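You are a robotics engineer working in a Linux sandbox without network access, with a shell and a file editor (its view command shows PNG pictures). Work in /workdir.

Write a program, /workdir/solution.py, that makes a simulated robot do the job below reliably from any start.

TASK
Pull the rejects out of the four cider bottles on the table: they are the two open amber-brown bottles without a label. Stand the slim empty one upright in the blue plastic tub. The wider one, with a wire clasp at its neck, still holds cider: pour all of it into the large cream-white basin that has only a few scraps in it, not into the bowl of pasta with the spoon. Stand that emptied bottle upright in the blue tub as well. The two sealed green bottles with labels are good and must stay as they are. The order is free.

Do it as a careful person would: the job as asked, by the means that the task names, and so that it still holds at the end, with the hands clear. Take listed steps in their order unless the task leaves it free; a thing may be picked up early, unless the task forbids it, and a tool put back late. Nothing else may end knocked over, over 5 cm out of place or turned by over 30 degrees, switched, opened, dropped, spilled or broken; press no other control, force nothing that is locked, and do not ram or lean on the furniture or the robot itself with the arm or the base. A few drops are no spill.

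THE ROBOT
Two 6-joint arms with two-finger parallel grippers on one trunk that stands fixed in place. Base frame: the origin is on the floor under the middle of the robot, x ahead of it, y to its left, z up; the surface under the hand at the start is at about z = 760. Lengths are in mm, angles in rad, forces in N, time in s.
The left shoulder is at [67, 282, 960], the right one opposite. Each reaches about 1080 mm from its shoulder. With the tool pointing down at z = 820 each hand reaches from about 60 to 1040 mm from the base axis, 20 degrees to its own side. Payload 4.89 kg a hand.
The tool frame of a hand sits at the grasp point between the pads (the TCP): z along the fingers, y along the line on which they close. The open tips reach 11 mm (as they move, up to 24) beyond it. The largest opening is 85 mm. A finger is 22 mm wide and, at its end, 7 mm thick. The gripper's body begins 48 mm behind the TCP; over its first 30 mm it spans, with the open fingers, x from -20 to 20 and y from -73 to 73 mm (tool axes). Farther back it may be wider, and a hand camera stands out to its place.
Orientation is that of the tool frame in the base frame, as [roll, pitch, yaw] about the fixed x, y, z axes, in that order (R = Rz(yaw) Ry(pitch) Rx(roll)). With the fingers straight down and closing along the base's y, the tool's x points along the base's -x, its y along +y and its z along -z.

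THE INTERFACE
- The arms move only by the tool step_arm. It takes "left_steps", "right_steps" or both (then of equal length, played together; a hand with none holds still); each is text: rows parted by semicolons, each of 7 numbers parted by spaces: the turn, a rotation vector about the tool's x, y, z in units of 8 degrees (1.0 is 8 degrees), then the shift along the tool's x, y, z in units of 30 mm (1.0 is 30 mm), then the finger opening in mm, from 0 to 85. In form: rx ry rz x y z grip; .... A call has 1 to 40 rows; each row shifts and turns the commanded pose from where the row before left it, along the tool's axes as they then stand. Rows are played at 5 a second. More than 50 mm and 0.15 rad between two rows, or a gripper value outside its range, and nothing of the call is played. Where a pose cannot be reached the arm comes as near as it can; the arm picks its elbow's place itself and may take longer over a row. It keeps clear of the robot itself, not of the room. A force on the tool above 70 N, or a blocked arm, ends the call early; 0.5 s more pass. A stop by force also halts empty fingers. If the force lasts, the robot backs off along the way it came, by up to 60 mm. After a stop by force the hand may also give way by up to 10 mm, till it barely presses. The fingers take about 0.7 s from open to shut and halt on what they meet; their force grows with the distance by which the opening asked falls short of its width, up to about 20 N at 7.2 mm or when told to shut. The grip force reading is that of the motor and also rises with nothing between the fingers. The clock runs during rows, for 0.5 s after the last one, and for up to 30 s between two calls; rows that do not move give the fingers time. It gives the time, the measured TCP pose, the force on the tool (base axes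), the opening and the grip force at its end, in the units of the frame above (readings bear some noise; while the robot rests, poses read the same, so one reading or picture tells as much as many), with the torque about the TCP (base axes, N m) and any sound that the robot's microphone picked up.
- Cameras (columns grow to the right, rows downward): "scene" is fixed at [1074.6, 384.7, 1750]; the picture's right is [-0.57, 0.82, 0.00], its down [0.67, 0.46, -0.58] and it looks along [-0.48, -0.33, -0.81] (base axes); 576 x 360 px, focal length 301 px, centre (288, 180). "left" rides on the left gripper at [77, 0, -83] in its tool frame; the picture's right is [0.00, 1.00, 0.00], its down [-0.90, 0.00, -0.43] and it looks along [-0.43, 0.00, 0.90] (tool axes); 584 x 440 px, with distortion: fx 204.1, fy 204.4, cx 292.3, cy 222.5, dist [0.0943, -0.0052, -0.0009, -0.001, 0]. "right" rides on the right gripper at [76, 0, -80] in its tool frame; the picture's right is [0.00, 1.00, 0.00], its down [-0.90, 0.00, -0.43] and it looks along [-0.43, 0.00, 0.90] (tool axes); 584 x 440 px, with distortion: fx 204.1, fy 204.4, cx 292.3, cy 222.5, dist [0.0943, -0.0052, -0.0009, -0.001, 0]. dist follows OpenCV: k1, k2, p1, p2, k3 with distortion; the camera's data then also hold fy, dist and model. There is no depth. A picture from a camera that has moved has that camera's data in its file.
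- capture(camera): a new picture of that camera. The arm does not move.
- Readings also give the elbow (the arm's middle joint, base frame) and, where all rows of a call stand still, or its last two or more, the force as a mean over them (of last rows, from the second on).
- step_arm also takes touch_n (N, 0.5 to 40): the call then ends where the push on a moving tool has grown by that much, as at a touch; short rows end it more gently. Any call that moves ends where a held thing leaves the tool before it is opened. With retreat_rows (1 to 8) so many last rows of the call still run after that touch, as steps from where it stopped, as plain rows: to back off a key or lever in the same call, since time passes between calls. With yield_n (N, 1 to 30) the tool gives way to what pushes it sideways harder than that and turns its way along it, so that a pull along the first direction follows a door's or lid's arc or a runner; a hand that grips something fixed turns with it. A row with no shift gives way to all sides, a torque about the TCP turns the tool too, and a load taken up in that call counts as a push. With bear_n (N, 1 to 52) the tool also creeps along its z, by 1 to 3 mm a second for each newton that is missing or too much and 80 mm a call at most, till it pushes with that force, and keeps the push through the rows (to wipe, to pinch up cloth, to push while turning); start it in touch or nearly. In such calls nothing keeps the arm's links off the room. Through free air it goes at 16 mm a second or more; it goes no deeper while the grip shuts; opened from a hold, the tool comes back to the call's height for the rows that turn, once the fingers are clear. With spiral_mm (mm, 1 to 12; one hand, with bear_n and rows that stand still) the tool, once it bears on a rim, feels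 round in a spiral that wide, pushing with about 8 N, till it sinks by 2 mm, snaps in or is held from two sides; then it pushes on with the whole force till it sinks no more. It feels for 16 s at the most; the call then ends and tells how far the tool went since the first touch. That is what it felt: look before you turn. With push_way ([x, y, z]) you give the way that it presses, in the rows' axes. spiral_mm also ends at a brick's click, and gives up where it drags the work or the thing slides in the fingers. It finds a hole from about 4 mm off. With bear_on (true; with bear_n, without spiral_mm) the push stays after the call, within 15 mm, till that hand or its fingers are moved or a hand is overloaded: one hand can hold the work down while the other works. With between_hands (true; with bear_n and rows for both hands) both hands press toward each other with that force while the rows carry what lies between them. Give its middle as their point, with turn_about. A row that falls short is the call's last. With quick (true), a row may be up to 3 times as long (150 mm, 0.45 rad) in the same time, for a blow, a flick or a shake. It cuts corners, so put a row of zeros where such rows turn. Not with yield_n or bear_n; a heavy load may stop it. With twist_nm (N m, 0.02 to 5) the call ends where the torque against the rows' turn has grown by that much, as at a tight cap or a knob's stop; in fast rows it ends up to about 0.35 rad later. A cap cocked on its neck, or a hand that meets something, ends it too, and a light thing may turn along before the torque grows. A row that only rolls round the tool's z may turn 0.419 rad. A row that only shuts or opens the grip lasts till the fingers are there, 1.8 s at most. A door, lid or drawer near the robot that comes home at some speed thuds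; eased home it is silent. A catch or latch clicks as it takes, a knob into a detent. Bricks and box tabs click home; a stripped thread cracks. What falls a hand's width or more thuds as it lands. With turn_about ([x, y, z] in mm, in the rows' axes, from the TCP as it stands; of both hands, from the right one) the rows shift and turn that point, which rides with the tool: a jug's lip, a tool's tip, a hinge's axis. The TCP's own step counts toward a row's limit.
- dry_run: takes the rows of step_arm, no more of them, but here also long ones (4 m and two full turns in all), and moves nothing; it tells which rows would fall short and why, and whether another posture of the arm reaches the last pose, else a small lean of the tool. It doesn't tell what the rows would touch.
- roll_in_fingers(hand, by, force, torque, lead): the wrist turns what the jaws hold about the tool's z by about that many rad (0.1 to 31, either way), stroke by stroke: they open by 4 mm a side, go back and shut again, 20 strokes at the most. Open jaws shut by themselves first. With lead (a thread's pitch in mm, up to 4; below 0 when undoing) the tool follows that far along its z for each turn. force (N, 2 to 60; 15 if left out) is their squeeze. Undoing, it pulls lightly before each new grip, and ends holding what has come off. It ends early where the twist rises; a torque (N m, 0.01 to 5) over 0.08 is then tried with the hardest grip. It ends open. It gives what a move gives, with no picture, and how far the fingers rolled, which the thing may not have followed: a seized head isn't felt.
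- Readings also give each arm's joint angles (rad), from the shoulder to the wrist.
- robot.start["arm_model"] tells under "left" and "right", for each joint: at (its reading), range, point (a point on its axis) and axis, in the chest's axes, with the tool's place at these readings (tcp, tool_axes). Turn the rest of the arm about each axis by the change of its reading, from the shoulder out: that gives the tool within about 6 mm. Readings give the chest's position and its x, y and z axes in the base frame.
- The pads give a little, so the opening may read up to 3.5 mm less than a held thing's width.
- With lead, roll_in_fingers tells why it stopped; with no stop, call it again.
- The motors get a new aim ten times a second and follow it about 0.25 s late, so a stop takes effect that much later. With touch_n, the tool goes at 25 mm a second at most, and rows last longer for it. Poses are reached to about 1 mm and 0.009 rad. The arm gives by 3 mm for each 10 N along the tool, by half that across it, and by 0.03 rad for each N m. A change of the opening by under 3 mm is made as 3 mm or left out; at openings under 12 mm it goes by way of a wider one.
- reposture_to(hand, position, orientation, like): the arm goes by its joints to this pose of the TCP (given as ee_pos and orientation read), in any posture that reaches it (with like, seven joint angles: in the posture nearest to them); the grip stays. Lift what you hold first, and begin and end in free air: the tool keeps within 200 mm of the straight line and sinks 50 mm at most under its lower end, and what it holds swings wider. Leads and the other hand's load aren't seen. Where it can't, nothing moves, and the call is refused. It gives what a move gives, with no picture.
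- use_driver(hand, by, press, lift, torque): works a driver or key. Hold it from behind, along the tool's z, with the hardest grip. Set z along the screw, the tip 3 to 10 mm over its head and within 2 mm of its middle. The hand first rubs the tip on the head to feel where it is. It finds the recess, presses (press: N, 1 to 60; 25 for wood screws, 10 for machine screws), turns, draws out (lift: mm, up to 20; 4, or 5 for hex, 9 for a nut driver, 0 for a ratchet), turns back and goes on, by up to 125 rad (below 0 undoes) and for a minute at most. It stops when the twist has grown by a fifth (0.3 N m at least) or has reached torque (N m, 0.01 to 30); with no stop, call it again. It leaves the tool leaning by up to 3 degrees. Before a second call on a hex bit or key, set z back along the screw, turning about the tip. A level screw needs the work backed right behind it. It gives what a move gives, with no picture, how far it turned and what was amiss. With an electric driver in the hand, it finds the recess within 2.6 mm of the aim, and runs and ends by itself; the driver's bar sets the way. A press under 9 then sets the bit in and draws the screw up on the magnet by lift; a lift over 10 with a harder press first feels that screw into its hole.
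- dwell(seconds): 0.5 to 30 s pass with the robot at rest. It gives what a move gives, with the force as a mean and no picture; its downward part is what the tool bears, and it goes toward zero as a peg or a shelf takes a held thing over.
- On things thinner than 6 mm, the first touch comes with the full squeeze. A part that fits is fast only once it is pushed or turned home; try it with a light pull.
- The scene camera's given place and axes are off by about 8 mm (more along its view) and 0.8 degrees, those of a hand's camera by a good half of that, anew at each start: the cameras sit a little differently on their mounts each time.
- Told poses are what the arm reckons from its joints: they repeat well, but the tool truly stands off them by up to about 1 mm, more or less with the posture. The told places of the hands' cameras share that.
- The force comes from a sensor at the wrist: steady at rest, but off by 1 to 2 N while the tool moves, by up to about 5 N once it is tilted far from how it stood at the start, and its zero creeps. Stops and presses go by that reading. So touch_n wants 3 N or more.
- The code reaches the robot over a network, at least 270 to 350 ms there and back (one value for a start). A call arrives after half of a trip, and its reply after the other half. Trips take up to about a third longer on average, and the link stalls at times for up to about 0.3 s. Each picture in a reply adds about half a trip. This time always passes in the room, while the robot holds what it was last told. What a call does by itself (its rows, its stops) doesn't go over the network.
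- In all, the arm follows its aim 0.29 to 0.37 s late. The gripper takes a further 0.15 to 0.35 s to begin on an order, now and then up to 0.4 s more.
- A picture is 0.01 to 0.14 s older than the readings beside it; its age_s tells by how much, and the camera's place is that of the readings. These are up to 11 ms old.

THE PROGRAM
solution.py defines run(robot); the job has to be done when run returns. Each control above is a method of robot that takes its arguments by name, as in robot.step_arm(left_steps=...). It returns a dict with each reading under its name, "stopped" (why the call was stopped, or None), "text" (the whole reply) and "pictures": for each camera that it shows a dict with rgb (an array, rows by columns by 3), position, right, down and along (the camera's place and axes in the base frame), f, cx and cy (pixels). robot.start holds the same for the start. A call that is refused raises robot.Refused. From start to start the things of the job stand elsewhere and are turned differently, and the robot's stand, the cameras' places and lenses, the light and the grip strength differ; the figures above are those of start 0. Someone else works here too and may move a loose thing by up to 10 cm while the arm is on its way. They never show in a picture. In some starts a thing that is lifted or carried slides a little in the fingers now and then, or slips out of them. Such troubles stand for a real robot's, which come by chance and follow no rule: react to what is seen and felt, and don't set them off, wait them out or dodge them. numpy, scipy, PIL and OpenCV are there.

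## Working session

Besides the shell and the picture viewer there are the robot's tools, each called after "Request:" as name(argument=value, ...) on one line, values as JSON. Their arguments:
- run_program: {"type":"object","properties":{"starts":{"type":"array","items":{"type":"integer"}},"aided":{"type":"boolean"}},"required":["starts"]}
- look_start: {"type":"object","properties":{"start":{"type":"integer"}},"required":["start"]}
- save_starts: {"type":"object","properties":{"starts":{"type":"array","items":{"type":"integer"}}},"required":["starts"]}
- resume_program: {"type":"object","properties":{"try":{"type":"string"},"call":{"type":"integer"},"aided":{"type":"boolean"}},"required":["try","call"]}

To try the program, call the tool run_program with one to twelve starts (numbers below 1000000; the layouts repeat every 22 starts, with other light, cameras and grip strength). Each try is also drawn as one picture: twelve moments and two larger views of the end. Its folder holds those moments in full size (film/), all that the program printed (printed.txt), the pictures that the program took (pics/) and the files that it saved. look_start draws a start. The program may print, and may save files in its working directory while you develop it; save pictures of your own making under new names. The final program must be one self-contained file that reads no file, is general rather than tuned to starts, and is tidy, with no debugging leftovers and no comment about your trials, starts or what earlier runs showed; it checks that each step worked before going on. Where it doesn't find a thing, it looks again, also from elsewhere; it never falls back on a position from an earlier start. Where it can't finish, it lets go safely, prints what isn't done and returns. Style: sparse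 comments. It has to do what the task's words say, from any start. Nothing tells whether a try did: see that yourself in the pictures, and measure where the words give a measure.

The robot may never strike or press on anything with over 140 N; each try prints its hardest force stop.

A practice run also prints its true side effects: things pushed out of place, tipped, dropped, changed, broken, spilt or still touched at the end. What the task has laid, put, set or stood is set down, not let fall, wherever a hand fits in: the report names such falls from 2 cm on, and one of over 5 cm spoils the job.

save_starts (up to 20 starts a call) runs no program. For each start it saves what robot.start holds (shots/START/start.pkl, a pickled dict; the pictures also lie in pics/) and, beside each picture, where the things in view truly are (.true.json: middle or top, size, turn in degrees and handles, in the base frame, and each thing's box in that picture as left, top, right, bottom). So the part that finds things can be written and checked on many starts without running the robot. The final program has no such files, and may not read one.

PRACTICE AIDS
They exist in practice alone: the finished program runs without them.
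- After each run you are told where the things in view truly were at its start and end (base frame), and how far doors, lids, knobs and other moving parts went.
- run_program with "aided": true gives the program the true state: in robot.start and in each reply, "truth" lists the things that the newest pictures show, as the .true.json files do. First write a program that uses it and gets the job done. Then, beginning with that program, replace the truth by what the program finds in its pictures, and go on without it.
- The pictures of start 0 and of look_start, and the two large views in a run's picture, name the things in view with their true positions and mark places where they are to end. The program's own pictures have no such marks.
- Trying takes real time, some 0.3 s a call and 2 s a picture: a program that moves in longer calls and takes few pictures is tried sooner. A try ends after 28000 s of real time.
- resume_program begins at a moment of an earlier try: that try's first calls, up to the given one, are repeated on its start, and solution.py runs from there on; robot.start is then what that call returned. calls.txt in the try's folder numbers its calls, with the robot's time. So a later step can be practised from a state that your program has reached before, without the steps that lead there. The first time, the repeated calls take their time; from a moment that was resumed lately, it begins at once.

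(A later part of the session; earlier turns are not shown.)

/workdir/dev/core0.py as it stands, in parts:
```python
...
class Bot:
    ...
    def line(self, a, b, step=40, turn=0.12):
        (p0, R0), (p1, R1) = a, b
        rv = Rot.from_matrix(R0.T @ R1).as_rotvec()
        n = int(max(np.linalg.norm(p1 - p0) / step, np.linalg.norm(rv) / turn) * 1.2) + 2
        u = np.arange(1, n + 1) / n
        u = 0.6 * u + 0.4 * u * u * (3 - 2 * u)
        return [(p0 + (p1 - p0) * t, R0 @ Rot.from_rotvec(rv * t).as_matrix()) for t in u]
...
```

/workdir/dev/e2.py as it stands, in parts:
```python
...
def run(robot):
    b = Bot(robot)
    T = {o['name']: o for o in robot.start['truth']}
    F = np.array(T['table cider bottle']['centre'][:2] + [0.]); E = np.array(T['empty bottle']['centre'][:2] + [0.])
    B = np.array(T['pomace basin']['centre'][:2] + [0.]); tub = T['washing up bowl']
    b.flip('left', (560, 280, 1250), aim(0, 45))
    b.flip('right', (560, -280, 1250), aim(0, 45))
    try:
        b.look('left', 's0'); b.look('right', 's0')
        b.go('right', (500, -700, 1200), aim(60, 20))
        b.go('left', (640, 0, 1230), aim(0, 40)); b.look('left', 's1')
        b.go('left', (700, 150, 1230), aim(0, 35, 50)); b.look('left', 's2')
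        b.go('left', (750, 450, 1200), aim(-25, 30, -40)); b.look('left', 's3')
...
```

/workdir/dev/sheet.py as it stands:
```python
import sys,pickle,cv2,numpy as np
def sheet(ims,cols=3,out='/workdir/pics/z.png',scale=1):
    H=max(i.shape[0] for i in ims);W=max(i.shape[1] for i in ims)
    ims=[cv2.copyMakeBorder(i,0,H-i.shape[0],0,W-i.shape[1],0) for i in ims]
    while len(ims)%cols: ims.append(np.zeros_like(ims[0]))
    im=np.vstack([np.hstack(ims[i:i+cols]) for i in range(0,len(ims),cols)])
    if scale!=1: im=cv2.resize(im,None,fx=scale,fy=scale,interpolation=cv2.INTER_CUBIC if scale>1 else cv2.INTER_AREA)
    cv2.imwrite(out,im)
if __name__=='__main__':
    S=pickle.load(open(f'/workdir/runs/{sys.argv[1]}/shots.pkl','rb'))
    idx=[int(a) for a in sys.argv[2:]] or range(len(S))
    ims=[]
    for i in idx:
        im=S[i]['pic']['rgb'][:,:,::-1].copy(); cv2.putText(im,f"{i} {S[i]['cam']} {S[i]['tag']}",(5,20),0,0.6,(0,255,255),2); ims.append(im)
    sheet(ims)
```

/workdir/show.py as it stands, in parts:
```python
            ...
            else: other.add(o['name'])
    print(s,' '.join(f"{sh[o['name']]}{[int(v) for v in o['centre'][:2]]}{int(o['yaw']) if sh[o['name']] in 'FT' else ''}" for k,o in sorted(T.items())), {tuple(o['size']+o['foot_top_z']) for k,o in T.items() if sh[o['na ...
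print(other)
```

```bash
cd /workdir; grep -v "^left_\|^right_\|^chest\|^time" runs/005_start0/printed.txt | sed "s/\['stopped.*//; s/real [0-9.]*//" | head -90; python3 dev/sheet.py 005_start0 5 6 7 8 9 10 12 13 14
```

```text
like [ 0.02  0.06  0.    1.23 -1.06 -1.58  0.01]
 [0.019, 0.059, 0.0, 1.236, -1.059, -1.587, 0.012]
like [ 0.02  0.06  0.    1.23 -1.06 -1.58  0.01]
 [0.014, 0.059, 0.0, 1.232, -1.066, -1.576, 0.009]
capture left s0  
capture right s0  
t=12.7 rows 14  err [ 38.2 265.8  31.2] [ -8.23  14.01 -37.45] F [3.1, 1.2, 1.3] [-0.14, 0.31, 0.02] w 85.1 0.0 None []
t=15.6 rows 10  err [-8.8 29.5  0.5] [-0.28  0.38 -0.16] F [0.8, 0.0, 1.5] [0.06, 0.25, 0.03] w 85.1 0.0 None []
capture left s1  
t=19.0 rows 10  err [-0.4  0.   1.1] [ 0.09  0.02 -0.09] F [0.8, -0.8, 1.0] [0.11, 0.16, 0.12] w 85.1 0.0 None []
capture left s2  
t=23.5 rows 15  err [-0.5  0.2 -0.2] [-0.11 -0.12  0.09] F [1.6, -0.5, 0.6] [0.13, 0.15, 0.01] w 85.1 0.0 None []
capture left s3  
t=27.2 rows 10  err [-0.2  0.2 -0.3] [ 0.04 -0.09  0.09] F [3.3, -0.6, 2.6] [0.13, 0.31, 0.13] w 85.1 0.2 None []
capture left c0  
t=29.4 rows 4  err [ 0.5 -0.5 -0.8] [-0.22 -0.03  0.07] F [3.4, -0.6, 2.8] [0.12, 0.28, 0.14] w 85.1 0.0 None []
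capture left c1  
t=32.0 rows 5  err [-0.2 -0.4  0.7] [ 0.39 -0.12  0.04] F [2.0, -0.6, 1.9] [0.1, 0.3, 0.13] w 85.1 0.0 None []
capture left c2  
t=34.3 rows 4  err [ 0.5  0.  -0.1] [ 0.08  0.29 -0.03] F [1.3, -0.5, 1.8] [0.09, 0.26, 0.12] w 85.1 0.0 None []
capture left c3  
t=36.3 rows 3  err [ 0.4  0.2 -0.4] [-0.3  -0.12  0.18] F [2.4, -0.6, 2.3] [0.12, 0.36, 0.12] w 85.1 0.1 None []
capture left c4  
t=40.3 rows 12  err [0.1 0.6 0.1] [-0.02  0.06 -0.49] F [2.2, -0.4, 2.1] [0.1, 0.34, 0.08] w 85.1 0.0 None []
capture left down  
capture scene down  
left joints allow a turn about the tool's z of: [2.967, -2.967]
t=43.9 rows 1  err [-0.3 -1.2  0.4] [ 0.29  0.11 -0.03] F [2.1, -2.1, 4.9] [0.19, 0.39, 0.1] w 79.6 20.0 None []
t=45.5 rows 3  err [0. 0. 0.] [0. 0. 0.] F [2.2, -1.9, 5.0] [0.18, 0.4, 0.08] w 79.6 20.2 None []
left joints allow a turn about the tool's z of: [2.967, -2.967]
capture left shut  
t=48.5 rows 7  err [ 0.3  0.7 -1. ] [-0.1  -0.23  0.15] F [2.2, -0.6, -5.1] [0.11, 0.25, 0.12] w 79.6 20.3 None []
t=50.1 rows 3  err [ 0.1 -0.1  0. ] [ 0.   -0.11 -0.  ] F [2.0, -0.4, -5.0] [0.1, 0.26, 0.09] w 79.6 20.1 None []
capture left lifted  
t=53.5 rows 10  err [0.7 0.8 0. ] [-0.13 -0.12  0.04] F [2.5, -0.3, -5.1] [0.1, 0.24, 0.08] w 79.6 20.1 None []
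t=57.1 rows 13  err [-0.4 -0.4  1.9] [0.02 0.4  0.09] F [2.5, -0.5, -4.9] [0.14, 0.3, 0.11] w 79.6 19.8 None []
0 [ 0.8297363   0.66205531  0.          1.12492299 -0.049498   -1.4016661
 -0.0457714 ]
60 [ 0.76734199  0.75444998  0.          1.33232732  0.37095477 -1.10944967
  0.99715364]
90 [ 0.77480577  0.74478606  0.          1.39885578  0.57284551 -1.07890924
  1.57079633]
140 [ 0.75493873  0.73097843  0.          1.48810468  0.86635092 -1.15914075
  2.51477402]
t=65.2 rows 35  err [-1.5  0.3 -0.7] [ 0.01  0.19 -0.02] F [3.2, 0.5, -6.5] [0.11, 0.12, -0.41] w 79.6 20.0 None []
t=66.7 rows 3  err [ 0.3 -0.4  0.5] [0. 0. 0.] F [3.3, 0.7, -7.0] [0.04, 0.11, -0.44] w 79.6 19.9 None []
capture left p0  
t=71.3 rows 15  err [ 0.7 -0.3  0.1] [ 0.26 -0.24  0.02] F [3.4, -0.3, -7.0] [0.28, -0.26, -0.41] w 79.6 20.1 None []
t=74.8 rows 13  err [ 0.1  0.1 -0.1] [-0.12  0.06  0.1 ] F [3.6, 0.0, -7.5] [0.23, -0.35, -0.45] w 79.6 19.5 None []
capture right p65  
t=78.1 rows 9  err [-0.6 -0.1 -0. ] [ 0.14 -0.1  -0.28] F [4.1, 0.8, -7.5] [0.22, -0.35, -0.6] w 79.6 19.8 None []
capture right p75  
t=81.3 rows 9  err [ 0.3 -0.2  0.5] [-0.39  0.01  0.08] F [4.2, 0.3, -7.4] [0.24, -0.41, -0.6] w 79.6 20.0 None []
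capture right p85  
t=84.6 rows 9  err [-0.3  0.6  0. ] [ 0.01 -0.25  0.05] F [4.3, 0.1, -7.7] [0.16, -0.41, -0.62] w 79.6 20.1 None []
capture right p95  
t=87.9 rows 9  err [ 0.3 -0.2 -0.2] [-0.03  0.19 -0.02] F [4.3, -0.4, -6.3] [0.17, -0.35, -0.56] w 79.6 19.5 None []
capture right p105  
t=91.4 rows 10  err [-0.   0.2  0.4] [-0.05  0.1  -0.09] F [4.1, 0.0, -5.4] [0.22, -0.34, -0.54] w 79.6 20.2 None []
capture right p120  
t=95.5 rows 13  err [-0.2 -0.1 -0.8] [ 0.23 -0.31  0.22] F [4.7, 0.1, -5.8] [0.16, -0.37, -0.62] w 79.6 20.5 None []
capture right p140  
t=98.2 rows 6  err [ 0.4 -0.9  0.3] [-0.15  0.27 -0.29] F [4.7, -0.1, -5.7] [0.14, -0.37, -0.6] w 79.6 19.9 None []
t=100.4 rows 6  err [0.5 0.4 0.3] [ 0.02 -0.05  0.22] F [5.1, -0.3, -5.7] [0.14, -0.36, -0.62] w 79.6 20.0 None []
t=102.7 rows 6  err [-0.3  0.1 -0.8] [-0.07  0.05 -0.33] F [4.9, 0.2, -6.0] [0.13, -0.37, -0.63] w 79.6 19.6 None []
capture left p140  
capture scene p140  
t=111.0 rows 32  err [-0.1  0.   0.6] [ 0.21 -0.    0.3 ] F [2.9, 0.0, -5.6] [0.02, 0.07, -0.34] w 79.6 19.3 None []
capture left back  
capture right back  
t=116.5 rows 17  err [ 0.5 -0.2 -1.3] [-0.05  0.02 -0.18] F [3.1, -1.1, -4.3] [0.17, 0.16, -0.02] w 79.6 19.4 None []
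capture left overtub  
t=119.5 rows 8  err [-0.1  0.4  0.2] [-0.05  0.02 -0.18] F [2.8, -0.5, -3.6] [0.19, 0.25, -0.06] w 79.6 20.3 None []
t=123.0 rows 18  err [-0.3 -0.4 13.8] [-0.02  0.01  0.27] F [2.6, -0.8, -2.1] [0.2, 0.21, -0.04] w 79.6 19.9 stopped in row 14 (left hand): the force on the tool changed by as much as was asked; the commanded pose now lies on the row's line, as far along as the tool got []
left joints allow a turn about the tool's z of: [2.967, -3.142]
stopped in row 14 (left hand): the force on the tool changed by as much as was asked; the commanded pose now lies on the row's line, as far along as the tool got
t=124.6 rows 3  err [0.  0.  0.2] [0. 0. 0.] F [2.8, -0.6, -2.7] [0.19, 0.19, -0.06] w 79.6 19.5 None []
t=126.0 rows 1  err [ 0.3 -0.1  0. ] [-0.   -0.   -0.06] F [2.5, 0.0, 0.9] [0.14, 0.16, -0.09] w 85.1 0.0 None []
capture left open  
t=129.1 rows 8  err [ 0.1  0.5 -0.4] [-0.02  0.01  0.27] F [2.3, -0.2, 0.4] [0.13, 0.12, -0.09] w 85.1 0.0 None []
t=131.8 rows 9  err [ 0.  -0.7 -0.2] [ 0.03  0.11 -0.18] F [2.6, -0.3, 0.0] [0.11, 0.08, -0.1] w 85.1 0.0 None []
t=134.5 rows 8  err [ 5.6 -6.6 -7.1] [-0.69 -1.56  0.17] F [1.4, -0.4, -0.1] [0.1, 0.11, -0.01] w 85.1 0.2 None []
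capture left end  
capture scene end  
```

View /workdir/runs/005_start0/film.png

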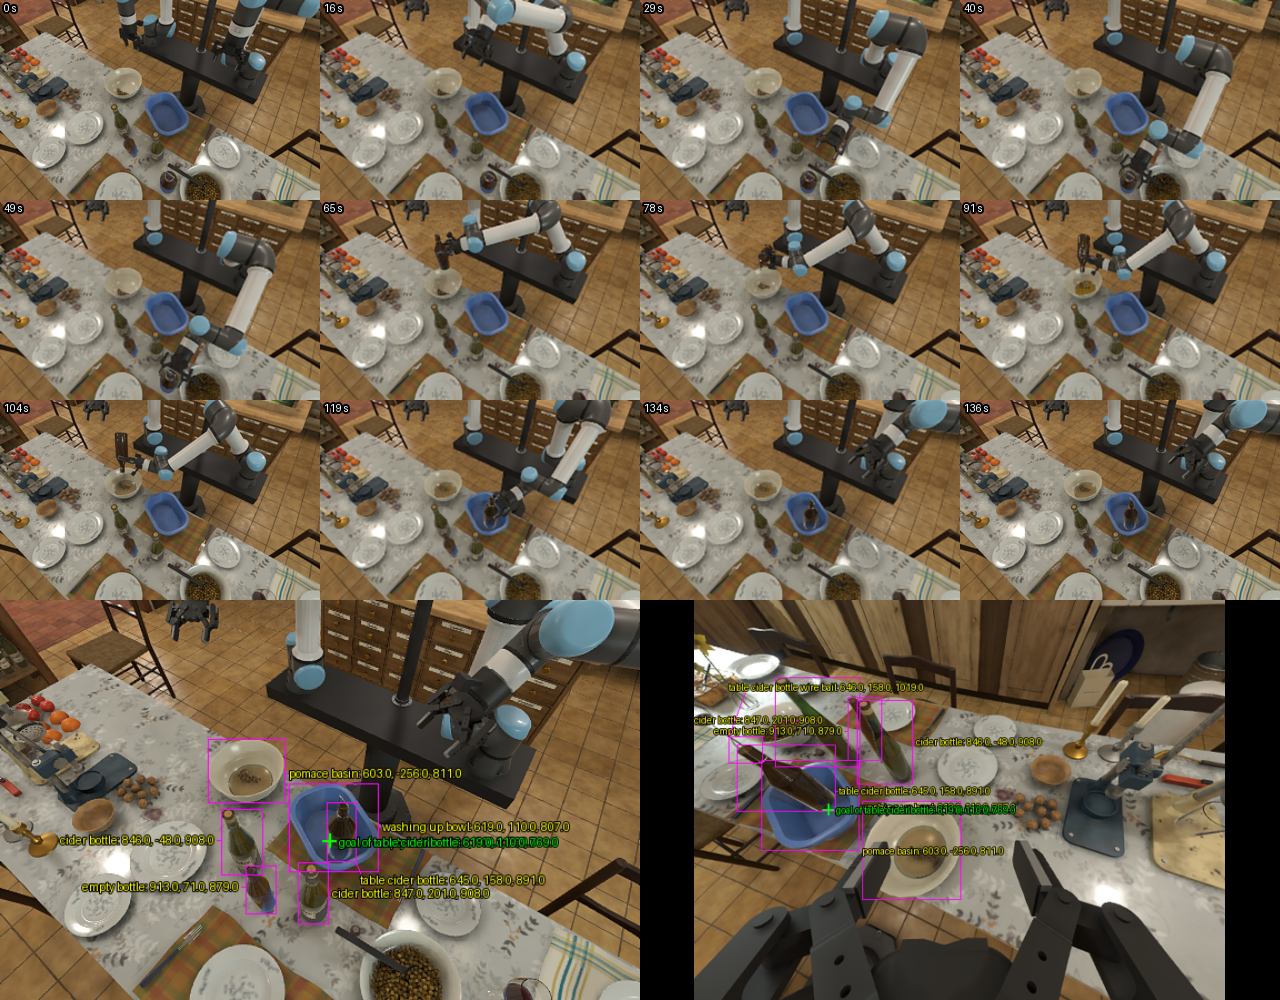

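View /workdir/pics/z.png

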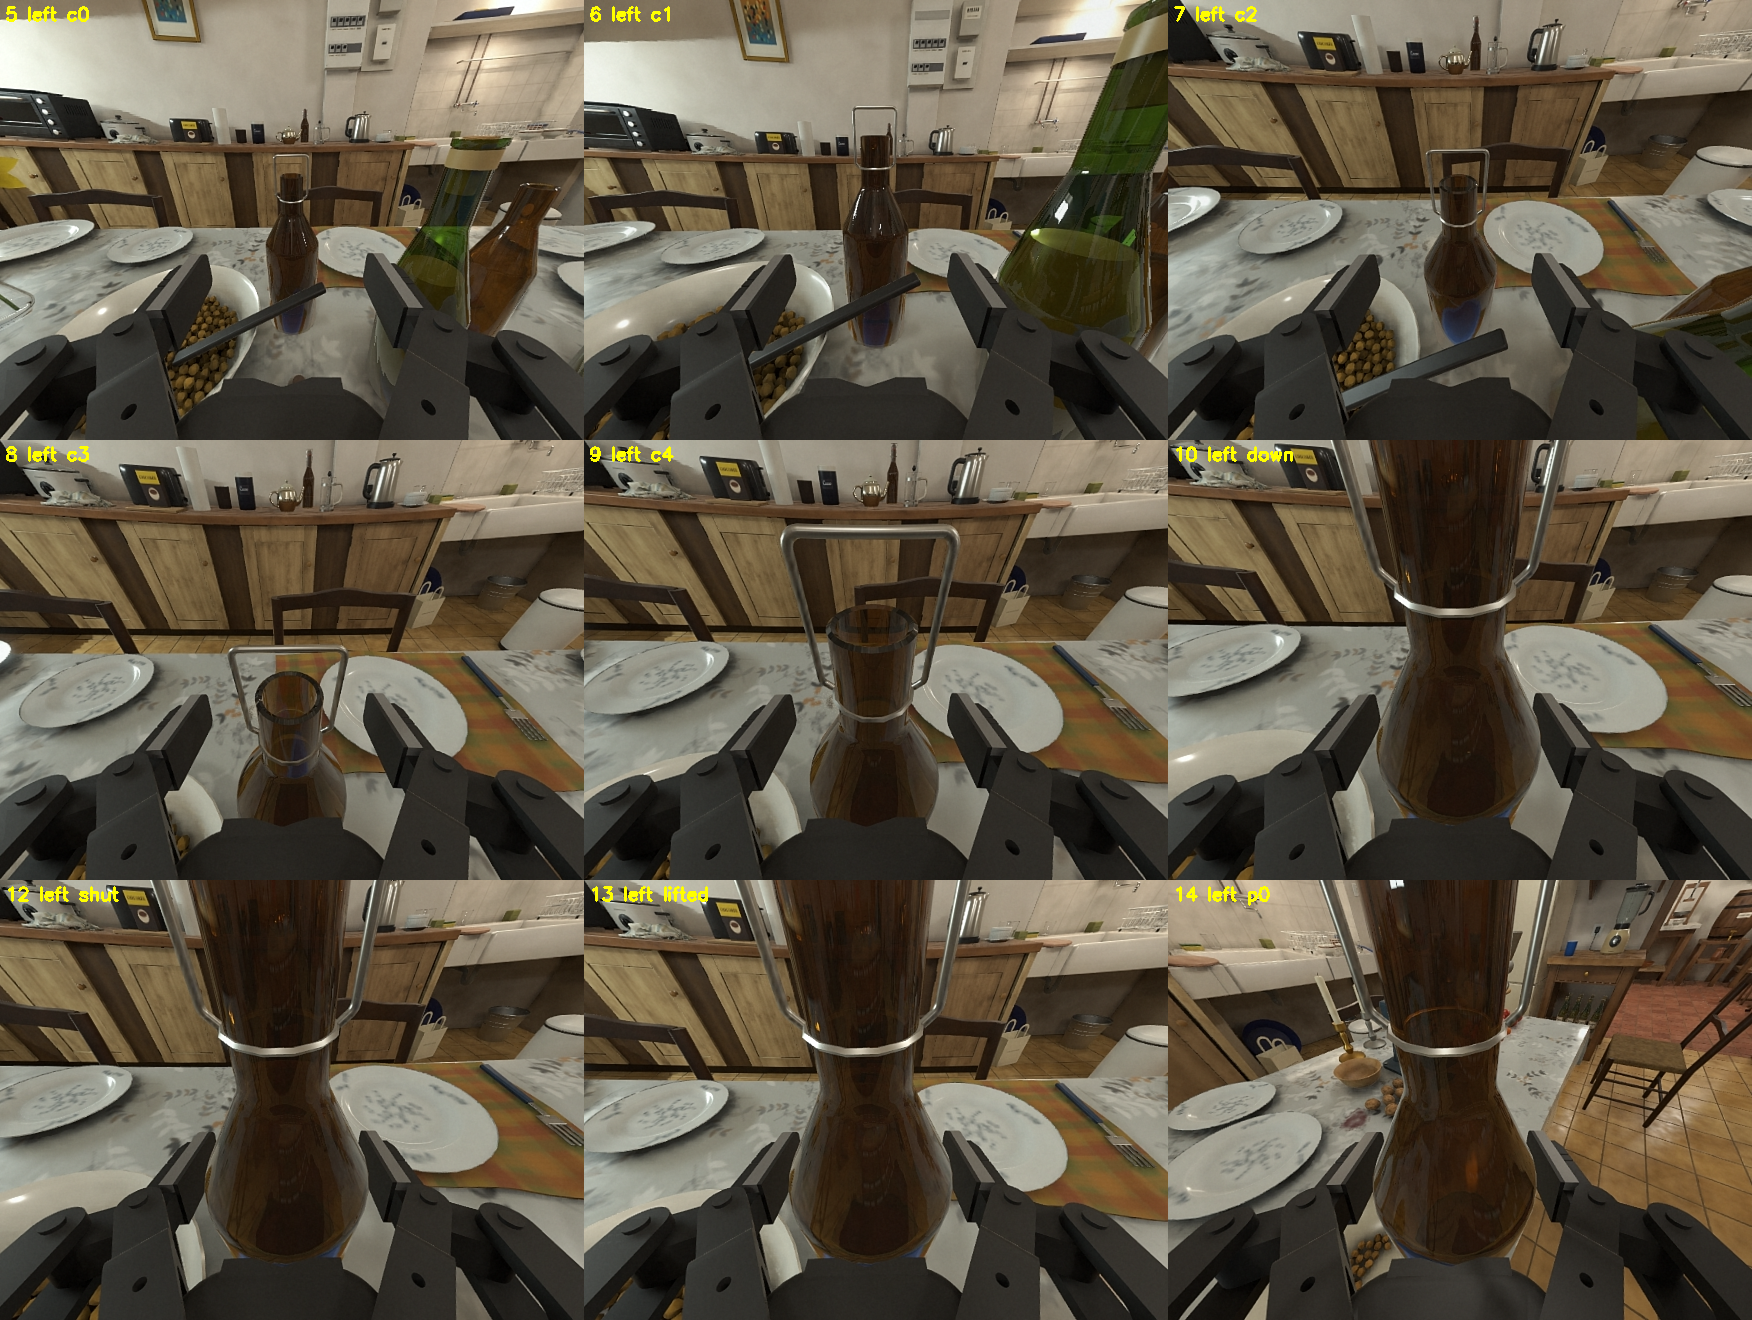

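```bash
cd /workdir; python3 - <<'E'
import pickle,sys
sys.path.insert(0,'dev')
from sheet import *
S=pickle.load(open('/workdir/runs/005_start0/shots.pkl','rb'))
for i,s in enumerate(S):
    print(i,s['cam'],s['tag'],s['reply']['time'],[(o['name'][:8],o['centre'],o.get('tilt'),{k:v for k,v in o.items() if k not in('name','centre','size','yaw','tilt','foot_top_z')}) for o in s['truth'] if o['name'] in('pomace basin','table cider bottle')])
ims=[]
for i in (15,17,18,19,20,21):
    im=S[i]['pic']['rgb'][:,:,::-1].copy()[60:320,90:390]; im=cv2.resize(im,None,fx=1.8,fy=1.8,interpolation=cv2.INTER_CUBIC);cv2.putText(im,S[i]['tag'],(5,20),0,0.6,(0,255,255),2); ims.append(im)
sheet(ims)
E
```

```text
0 left s0 9.4 [('table ci', [944.0, 338.0, 885.0], 0, {}), ('pomace b', [588.0, -270.0, 811.0], 0, {})]
1 right s0 9.4 [('table ci', [944.0, 338.0, 885.0], 0, {}), ('pomace b', [588.0, -270.0, 811.0], 0, {})]
2 left s1 15.6 [('table ci', [944.0, 338.0, 885.0], 0, {}), ('pomace b', [588.0, -270.0, 811.0], 0, {})]
3 left s2 19.0 [('table ci', [944.0, 338.0, 885.0], 0, {}), ('pomace b', [588.0, -270.0, 811.0], 0, {})]
4 left s3 23.5 [('table ci', [944.0, 338.0, 885.0], 0, {}), ('pomace b', [588.0, -270.0, 811.0], 0, {})]
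5 left c0 27.2 [('table ci', [944.0, 338.0, 885.0], 0, {}), ('pomace b', [588.0, -270.0, 811.0], 0, {})]
6 left c1 29.4 [('table ci', [944.0, 338.0, 885.0], 0, {}), ('pomace b', [588.0, -270.0, 811.0], 0, {})]
7 left c2 32.0 [('table ci', [944.0, 338.0, 885.0], 0, {}), ('pomace b', [588.0, -270.0, 811.0], 0, {})]
8 left c3 34.3 [('table ci', [944.0, 338.0, 885.0], 0, {}), ('pomace b', [588.0, -270.0, 811.0], 0, {})]
9 left c4 36.3 [('table ci', [944.0, 338.0, 885.0], 0, {}), ('pomace b', [588.0, -270.0, 811.0], 0, {})]
10 left down 40.3 [('table ci', [944.0, 338.0, 885.0], 0, {}), ('pomace b', [588.0, -270.0, 811.0], 0, {})]
11 scene down 40.3 [('table ci', [944.0, 338.0, 885.0], 0, {}), ('pomace b', [588.0, -270.0, 811.0], 0, {})]
12 left shut 45.5 [('table ci', [944.0, 338.0, 885.0], 0, {}), ('pomace b', [588.0, -270.0, 811.0], 0, {})]
13 left lifted 50.1 [('table ci', [945.0, 340.0, 921.0], 1, {}), ('pomace b', [588.0, -270.0, 811.0], 0, {})]
14 left p0 66.7 [('table ci', [503.0, -323.0, 1025.0], 1, {}), ('pomace b', [588.0, -270.0, 811.0], 0, {})]
15 right p65 74.8 [('table ci', [468.0, -346.0, 937.0], 65, {}), ('pomace b', [586.0, -271.0, 811.0], 0, {})]
16 right p75 78.1 [('table ci', [461.0, -350.0, 948.0], 75, {}), ('pomace b', [586.0, -271.0, 811.0], 0, {})]
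17 right p85 81.3 [('table ci', [459.0, -353.0, 956.0], 85, {}), ('pomace b', [586.0, -271.0, 811.0], 0, {})]
18 right p95 84.6 [('table ci', [458.0, -352.0, 964.0], 95, {}), ('pomace b', [586.0, -271.0, 811.0], 0, {})]
19 right p105 87.9 [('table ci', [462.0, -351.0, 972.0], 105, {}), ('pomace b', [586.0, -271.0, 811.0], 0, {})]
20 right p120 91.4 [('table ci', [472.0, -344.0, 982.0], 120, {}), ('pomace b', [586.0, -271.0, 811.0], 0, {})]
21 right p140 95.5 [('table ci', [496.0, -329.0, 1009.0], 140, {}), ('pomace b', [586.0, -271.0, 811.0], 0, {})]
22 left p140 102.7 [('table ci', [496.0, -329.0, 1010.0], 140, {}), ('pomace b', [586.0, -271.0, 811.0], 0, {})]
23 scene p140 102.7 [('table ci', [496.0, -329.0, 1010.0], 140, {}), ('pomace b', [586.0, -271.0, 811.0], 0, {})]
24 left back 111.0 [('table ci', [504.0, -323.0, 1025.0], 0, {}), ('pomace b', [603.0, -256.0, 811.0], 0, {})]
25 right back 111.0 [('table ci', [504.0, -323.0, 1025.0], 0, {}), ('pomace b', [603.0, -256.0, 811.0], 0, {})]
26 left overtub 116.5 [('table ci', [647.0, 158.0, 1032.0], 0, {}), ('pomace b', [603.0, -256.0, 811.0], 0, {})]
27 left open 126.0 [('table ci', [645.0, 158.0, 891.0], 0, {}), ('pomace b', [603.0, -256.0, 811.0], 0, {})]
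28 left end 134.5 [('table ci', [645.0, 158.0, 891.0], 0, {}), ('pomace b', [603.0, -256.0, 811.0], 0, {})]
29 scene end 134.5 [('table ci', [645.0, 158.0, 891.0], 0, {}), ('pomace b', [603.0, -256.0, 811.0], 0, {})]
```

View /workdir/pics/z.png

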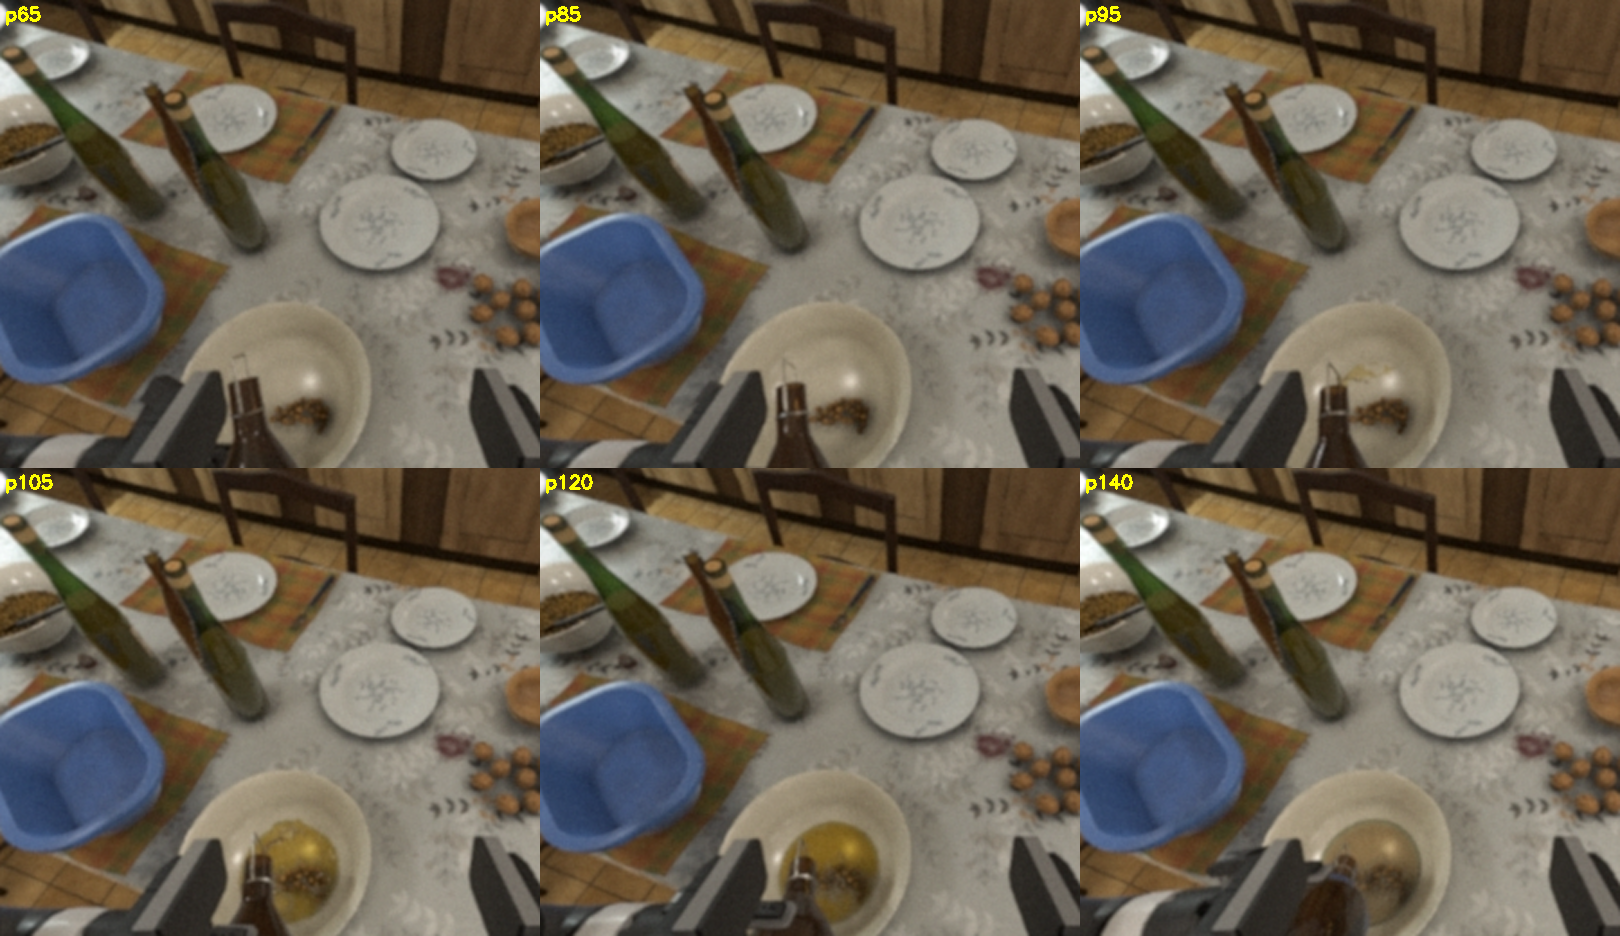

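```bash
cd /workdir/dev && cat > cal_test.py <<'E'
import pickle,cv2,numpy as np,itertools,time
from scipy.spatial.transform import Rotation as Rot
from scipy.optimize import least_squares
S=pickle.load(open('/workdir/runs/005_start0/shots.pkl','rb'))
def Kd(p): return np.array([[p['f'],0,p['cx']],[0,p.get('fy',p['f']),p['cy']],[0,0,1]]),np.array(p.get('dist',np.zeros(5)),float)
def feats(p):
    g=cv2.cvtColor(p['rgb'],cv2.COLOR_RGB2GRAY)
    m=np.full(g.shape,255,np.uint8); m[330:]=0; m[245:,:215]=0; m[245:,360:]=0
    k,d=cv2.SIFT_create(1500,contrastThreshold=0.015).detectAndCompute(g,m)
    K,D=Kd(p)
    uv=np.array([q.pt for q in k])-0.25+OFF
    n=cv2.undistortPointsIter(uv[:,None],K,D,None,None,(3,30,1e-9))[:,0]
    r=np.column_stack([n,np.ones(len(n))]); r/=np.linalg.norm(r,axis=1)[:,None]
    d=np.sqrt(d/d.sum(1,keepdims=True))
    return r,d
def pose(p,x):
    R=np.column_stack([p['right'],p['down'],p['along']])
    return p['position']+R@x[:3],R@Rot.from_rotvec(x[3:]).as_matrix()
def epi(pa,pb,ra,rb,x):
    (ca,Ra),(cb,Rb)=pose(pa,x),pose(pb,x)
    a,b=ra@Ra.T,rb@Rb.T; t=(cb-ca)/np.linalg.norm(cb-ca)
    na,nb=np.cross(t,a),np.cross(t,b)
    return (na*b).sum(1)/np.sqrt((na**2).sum(1)+(nb**2).sum(1)+1e-4)*204
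def cal(idx):
    P=[S[i]['pic'] for i in idx]; Fs=[feats(p) for p in P]; M=[]
    for i,j in itertools.combinations(range(len(P)),2):
        m=cv2.BFMatcher().knnMatch(Fs[i][1],Fs[j][1],k=2)
        m=np.array([(a.queryIdx,a.trainIdx) for a,b in m if a.distance<0.75*b.distance])
        if len(m)<8: continue
        ra,rb=Fs[i][0][m[:,0]],Fs[j][0][m[:,1]]
        ok=abs(epi(P[i],P[j],ra,rb,np.zeros(6)))<6
        M.append((i,j,ra[ok],rb[ok]))
    sc=np.array([4,4,4,.008,.008,.008])
    def res(y): return np.concatenate([epi(P[i],P[j],ra,rb,y*sc) for i,j,ra,rb in M]+[y*0.3])
    y=np.zeros(6)
    for f in (1.5,0.4):
        r=least_squares(res,y,loss='cauchy',f_scale=f); y=r.x
    cov=np.linalg.inv(r.jac.T@r.jac)*0.1
    print(idx,[len(m[2]) for m in M],'\n   t',(y*sc)[:3].round(2),'r',np.degrees((y*sc)[3:]).round(2),'med',np.median(abs(res(np.zeros(6)))).round(2),np.median(abs(res(y))).round(2),'sd',(np.sqrt(np.diag(cov))*sc*[1,1,1,57,57,57]).round(2))
    return y*sc
if __name__=='__main__':
  for OFF in (0,0.5):
    cal([0,2,3,4,5,6,7,8,28]); cal([0,2,3,4]); cal([0,3,4,7]); cal([0,2,7,8]);cal([3,4,5,28])
OFF=0.5
E
python3 cal_test.py
```

```text
[0, 2, 3, 4, 5, 6, 7, 8, 28] [113, 56, 32, 9, 3, 26, 13, 207, 100, 15, 11, 2, 22, 16, 89, 13, 26, 13, 53, 48, 29, 13, 8, 21, 9, 57, 206, 118, 90, 5, 74, 54, 267, 24, 10] 
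   t [5.04 3.77 4.26] r [-0.24 -0.14  0.48] med 0.36 0.13 sd [0.31 0.43 0.34 0.02 0.02 0.02]
[0, 2, 3, 4] [113, 56, 32, 100, 15, 13] 
   t [5.07 2.22 6.  ] r [-0.22 -0.16  0.5 ] med 0.61 0.11 sd [0.45 1.22 1.15 0.07 0.04 0.04]
[0, 3, 4, 7] [56, 32, 26, 13, 53, 21] 
   t [6.78 2.54 5.51] r [-0.24 -0.28  0.55] med 0.66 0.11 sd [1.22 0.96 0.76 0.04 0.09 0.07]
[0, 2, 7, 8] [113, 26, 13, 22, 16, 267] 
   t [0.2  1.83 5.47] r [-0.16 -0.18  0.52] med 0.21 0.1 sd [4.22 3.55 1.19 0.06 0.08 0.04]
[3, 4, 5, 28] [13, 26, 29, 13, 57, 5] 
   t [12.58 -1.59  7.04] r [-0.31 -0.69  0.44] med 0.75 0.15 sd [1.15 2.05 1.07 0.07 0.09 0.08]
[0, 2, 3, 4, 5, 6, 7, 8, 28] [113, 56, 32, 9, 3, 26, 13, 207, 100, 15, 11, 2, 22, 16, 89, 13, 26, 13, 53, 48, 29, 13, 8, 21, 9, 58, 206, 118, 90, 5, 74, 54, 267, 24, 10] 
   t [4.16 3.1  4.4 ] r [-0.16 -0.19  0.48] med 0.33 0.14 sd [0.37 0.43 0.35 0.02 0.03 0.02]
[0, 2, 3, 4] [113, 56, 32, 100, 15, 13] 
   t [4.99 1.33 5.74] r [-0.19 -0.25  0.48] med 0.57 0.12 sd [0.48 1.2  1.15 0.07 0.04 0.04]
[0, 3, 4, 7] [56, 32, 26, 13, 53, 21] 
   t [6.31 1.76 5.6 ] r [-0.17 -0.35  0.52] med 0.59 0.11 sd [1.19 0.97 0.76 0.04 0.09 0.07]
[0, 2, 7, 8] [113, 26, 13, 22, 16, 267] 
   t [0.1  0.22 5.6 ] r [-0.07 -0.26  0.5 ] med 0.19 0.09 sd [4.21 3.19 1.15 0.06 0.07 0.04]
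[3, 4, 5, 28] [13, 26, 29, 13, 58, 5] 
   t [2.73 2.57 3.74] r [-0.14 -0.02  0.43] med 0.55 0.12 sd [1.67 1.55 0.94 0.07 0.13 0.08]
```

```bash
cd /workdir/dev && cat > prof.py <<'E'
from cal_test import *
from sheet import sheet
X=np.array([4.5,3.2,4.4,*np.radians([-.18,-.18,.48])])
def proj(p,P,x=X):
    c,R=pose(p,x); q=(P-c)@R; K,D=Kd(p)
    n=q[...,:2]/q[...,2:]; r2=(n**2).sum(-1); u,v=n[...,0],n[...,1]
    k=1+D[0]*r2+D[1]*r2**2
    return np.stack([K[0,0]*(u*k+2*D[2]*u*v+D[3]*(r2+2*u*u))+K[0,2]-.5,K[1,1]*(v*k+D[2]*(r2+2*v*v)+2*D[3]*u*v)+K[1,2]-.5],-1)
def sil(c,xy,prof):
    prof=np.array(prof,float); h=np.arange(prof[0,0],prof[-1,0],4.); r=np.interp(h,*prof.T); dr=np.interp(h+.5,*prof.T)-np.interp(h-.5,*prof.T)
    v=c[:2]-xy; D=np.linalg.norm(v); e=v/D; n=np.array([-e[1],e[0]])
    cs=(r+dr*(c[2]-760-h))/D; ok=abs(cs)<1; cs,r,h=cs[ok],r[ok],h[ok]; sn=np.sqrt(1-cs**2)
    return np.vstack([np.column_stack([xy+np.outer(r*cs,e)+s*np.outer(r*sn,n),h+760]) for s in (1,-1)])
def ring(xy,r,z): a=np.linspace(0,6.28,24); return np.column_stack([xy[0]+r*np.cos(a),xy[1]+r*np.sin(a),z+0*a])
def view(i,xy,prof,H):
    p=S[i]['pic']; c,R=pose(p,X); xy=np.array(xy,float)
    pts=np.vstack([sil(c,xy,prof),ring(xy,prof[-1][1],760+prof[-1][0])]); uv=proj(p,pts)
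    lo=uv.min(0)-12; hi=uv.max(0)+12; k=min(800/(hi-lo)[1],430/(hi-lo)[0])
    M=np.array([[k,0,-lo[0]*k],[0,k,-lo[1]*k]])
    im=cv2.warpAffine(p['rgb'][:,:,::-1],M,(430,800),flags=cv2.INTER_CUBIC); im=(255*(im/255.)**.7).astype(np.uint8)
    for q in (uv-lo)*k: cv2.circle(im,(int(q[0]),int(q[1])),1,(0,255,255),-1)
    return im
PF=[(0,40),(170,40),(210,15),(250,15)]
PE=[(0,30),(135,30),(195,13),(238,13)]
PG=[(0,38),(150,38),(230,16),(296,14)]
if __name__=='__main__':
    sheet([view(6,(944,338),PF,0),view(7,(944,338),PF,0),view(9,(944,338),PF,0),view(10,(944,338),PF,0),view(4,(913,71),PE,0),view(2,(913,71),PE,0),view(5,(913,71),PE,0),view(4,(847,201),PG,0)],4)
E
python3 prof.py
```

```text
(no output)
```

View /workdir/pics/z.png

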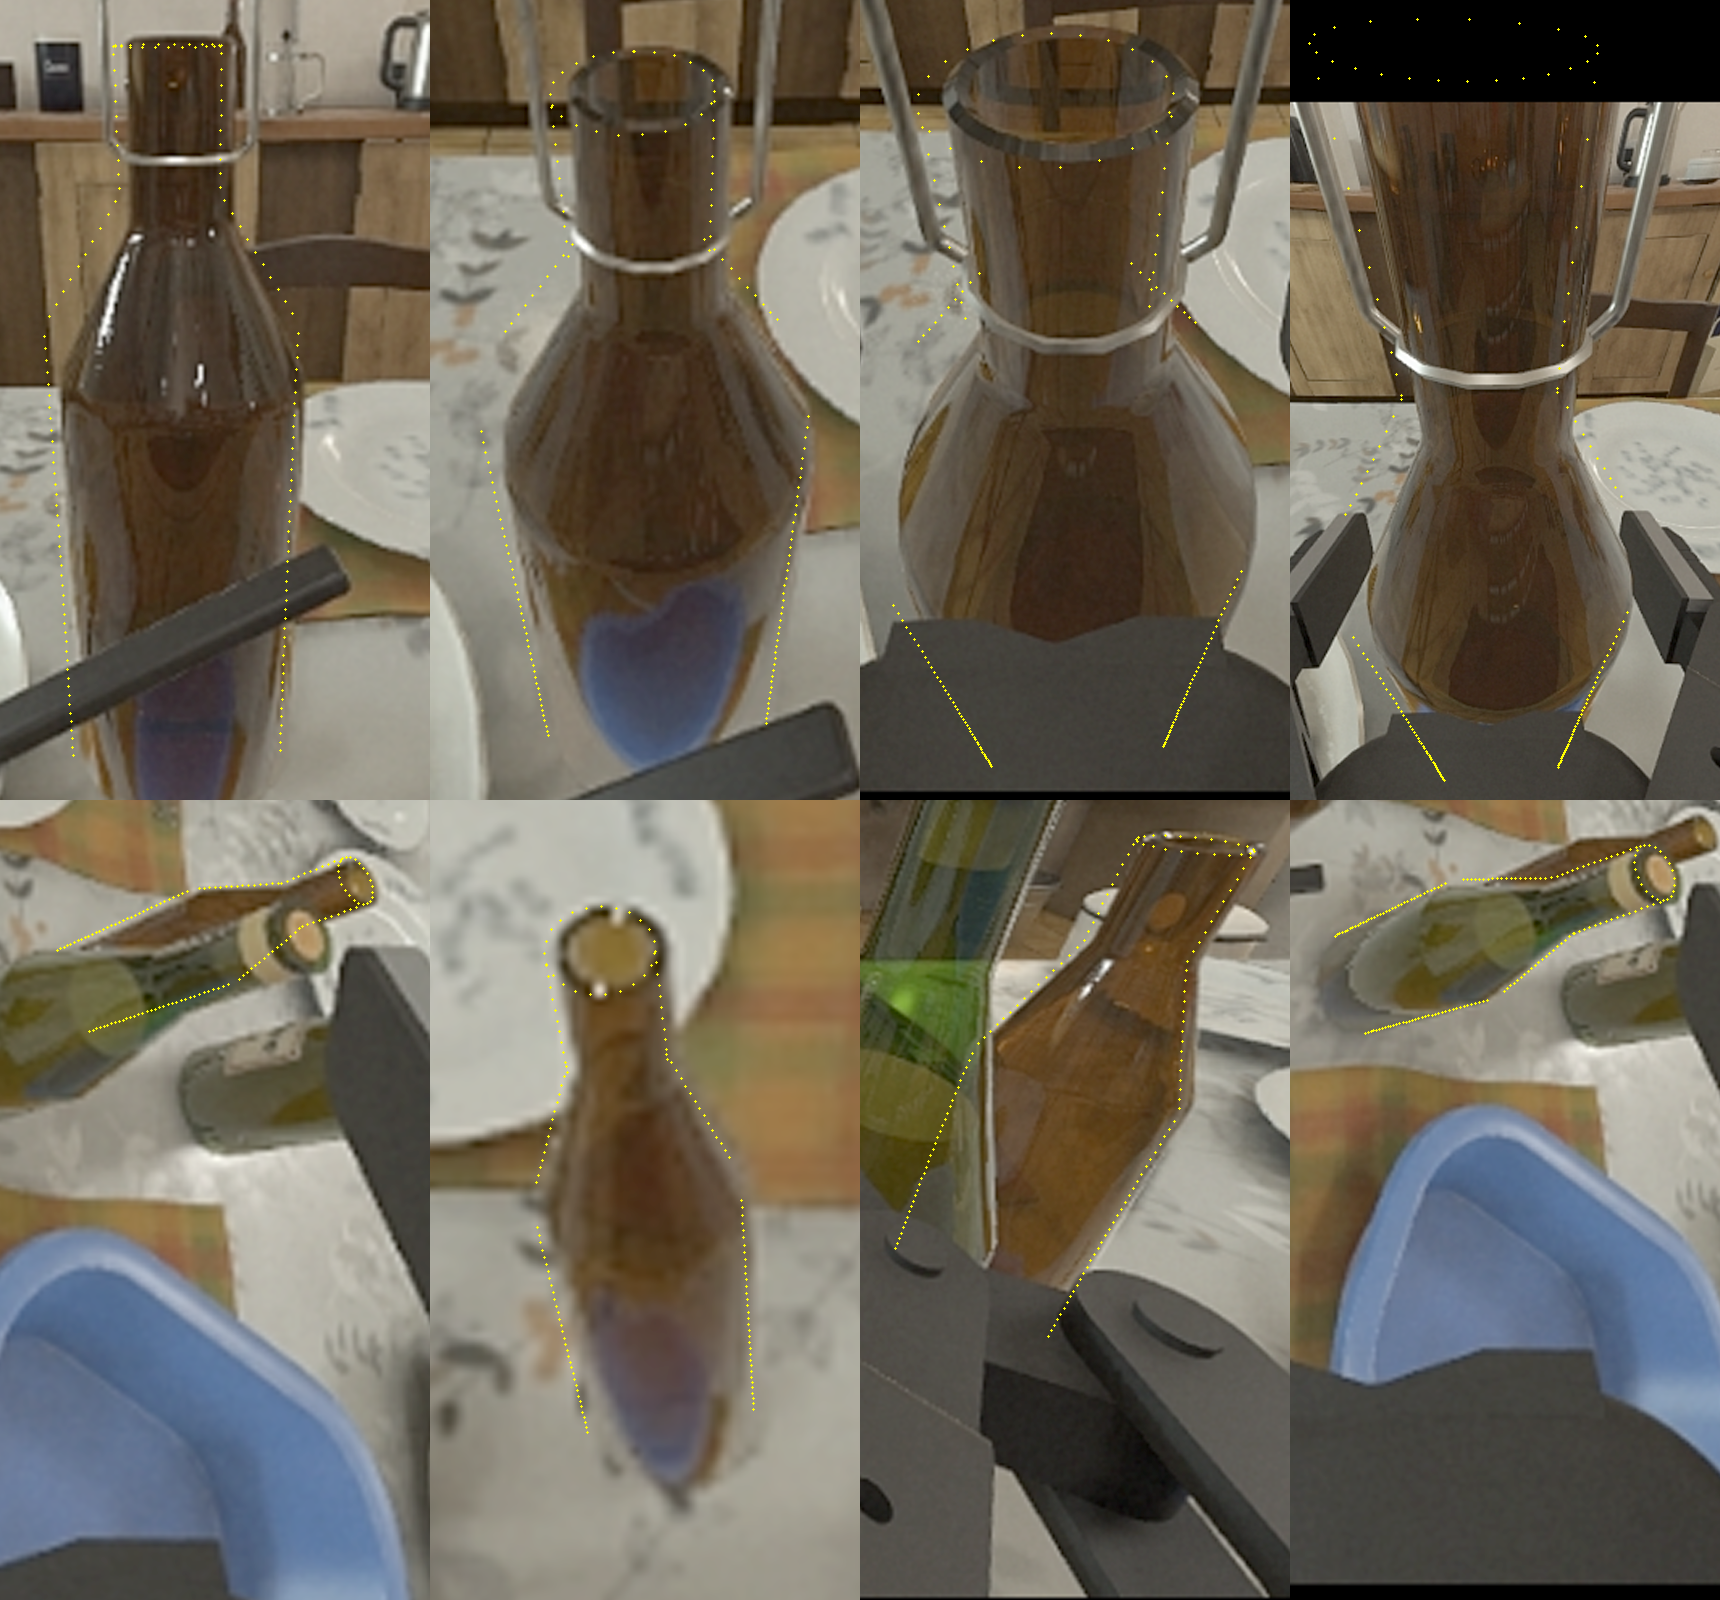

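```bash
cd /workdir/dev && cat > fing.py <<'E'
from prof import *
def tool(s):
    h=s['cam']; r=s['reply']; return np.array(r[h+'_ee_pos']),Rot.from_euler('xyz',r[h+'_orientation']).as_matrix()
ims=[]
for i in (2,1):
    s=S[i]; p,R=tool(s); pic=s['pic']
    print(R.T@(pic['position']-p),(R.T@np.column_stack([pic['right'],pic['down'],pic['along']])).round(3))
    k=5; lo=np.array([130,235.])
    im=cv2.warpAffine(pic['rgb'][:,:,::-1],np.array([[k,0,-lo[0]*k],[0,k,-lo[1]*k]]),(1650,750),flags=cv2.INTER_CUBIC); im=(255*(im/255.)**.6).astype(np.uint8)
    for sg in (1,-1):
        C=np.array([[x,sg*y,z] for x in (11,-11) for y in (42.5,49.5) for z in (11,-26.5)])
        uv=(proj(pic,p+C@R.T,np.zeros(6))-lo)*k
        for a,b in itertools.combinations(range(8),2):
            if bin(a^b).count('1')==1: cv2.line(im,tuple(uv[a].astype(int)),tuple(uv[b].astype(int)),(0,255,255),1)
    ims.append(im)
sheet(ims,1)
E
python3 fing.py
```

```text
[ 76.60819984  -0.20426095 -84.19288565] [[-0.001 -0.903 -0.429]
 [ 1.    -0.001 -0.   ]
 [-0.    -0.429  0.903]]
[ 76.25455384  -0.85220379 -80.85478816] [[-0.002 -0.903 -0.43 ]
 [ 1.    -0.002 -0.   ]
 [-0.001 -0.43   0.903]]
```

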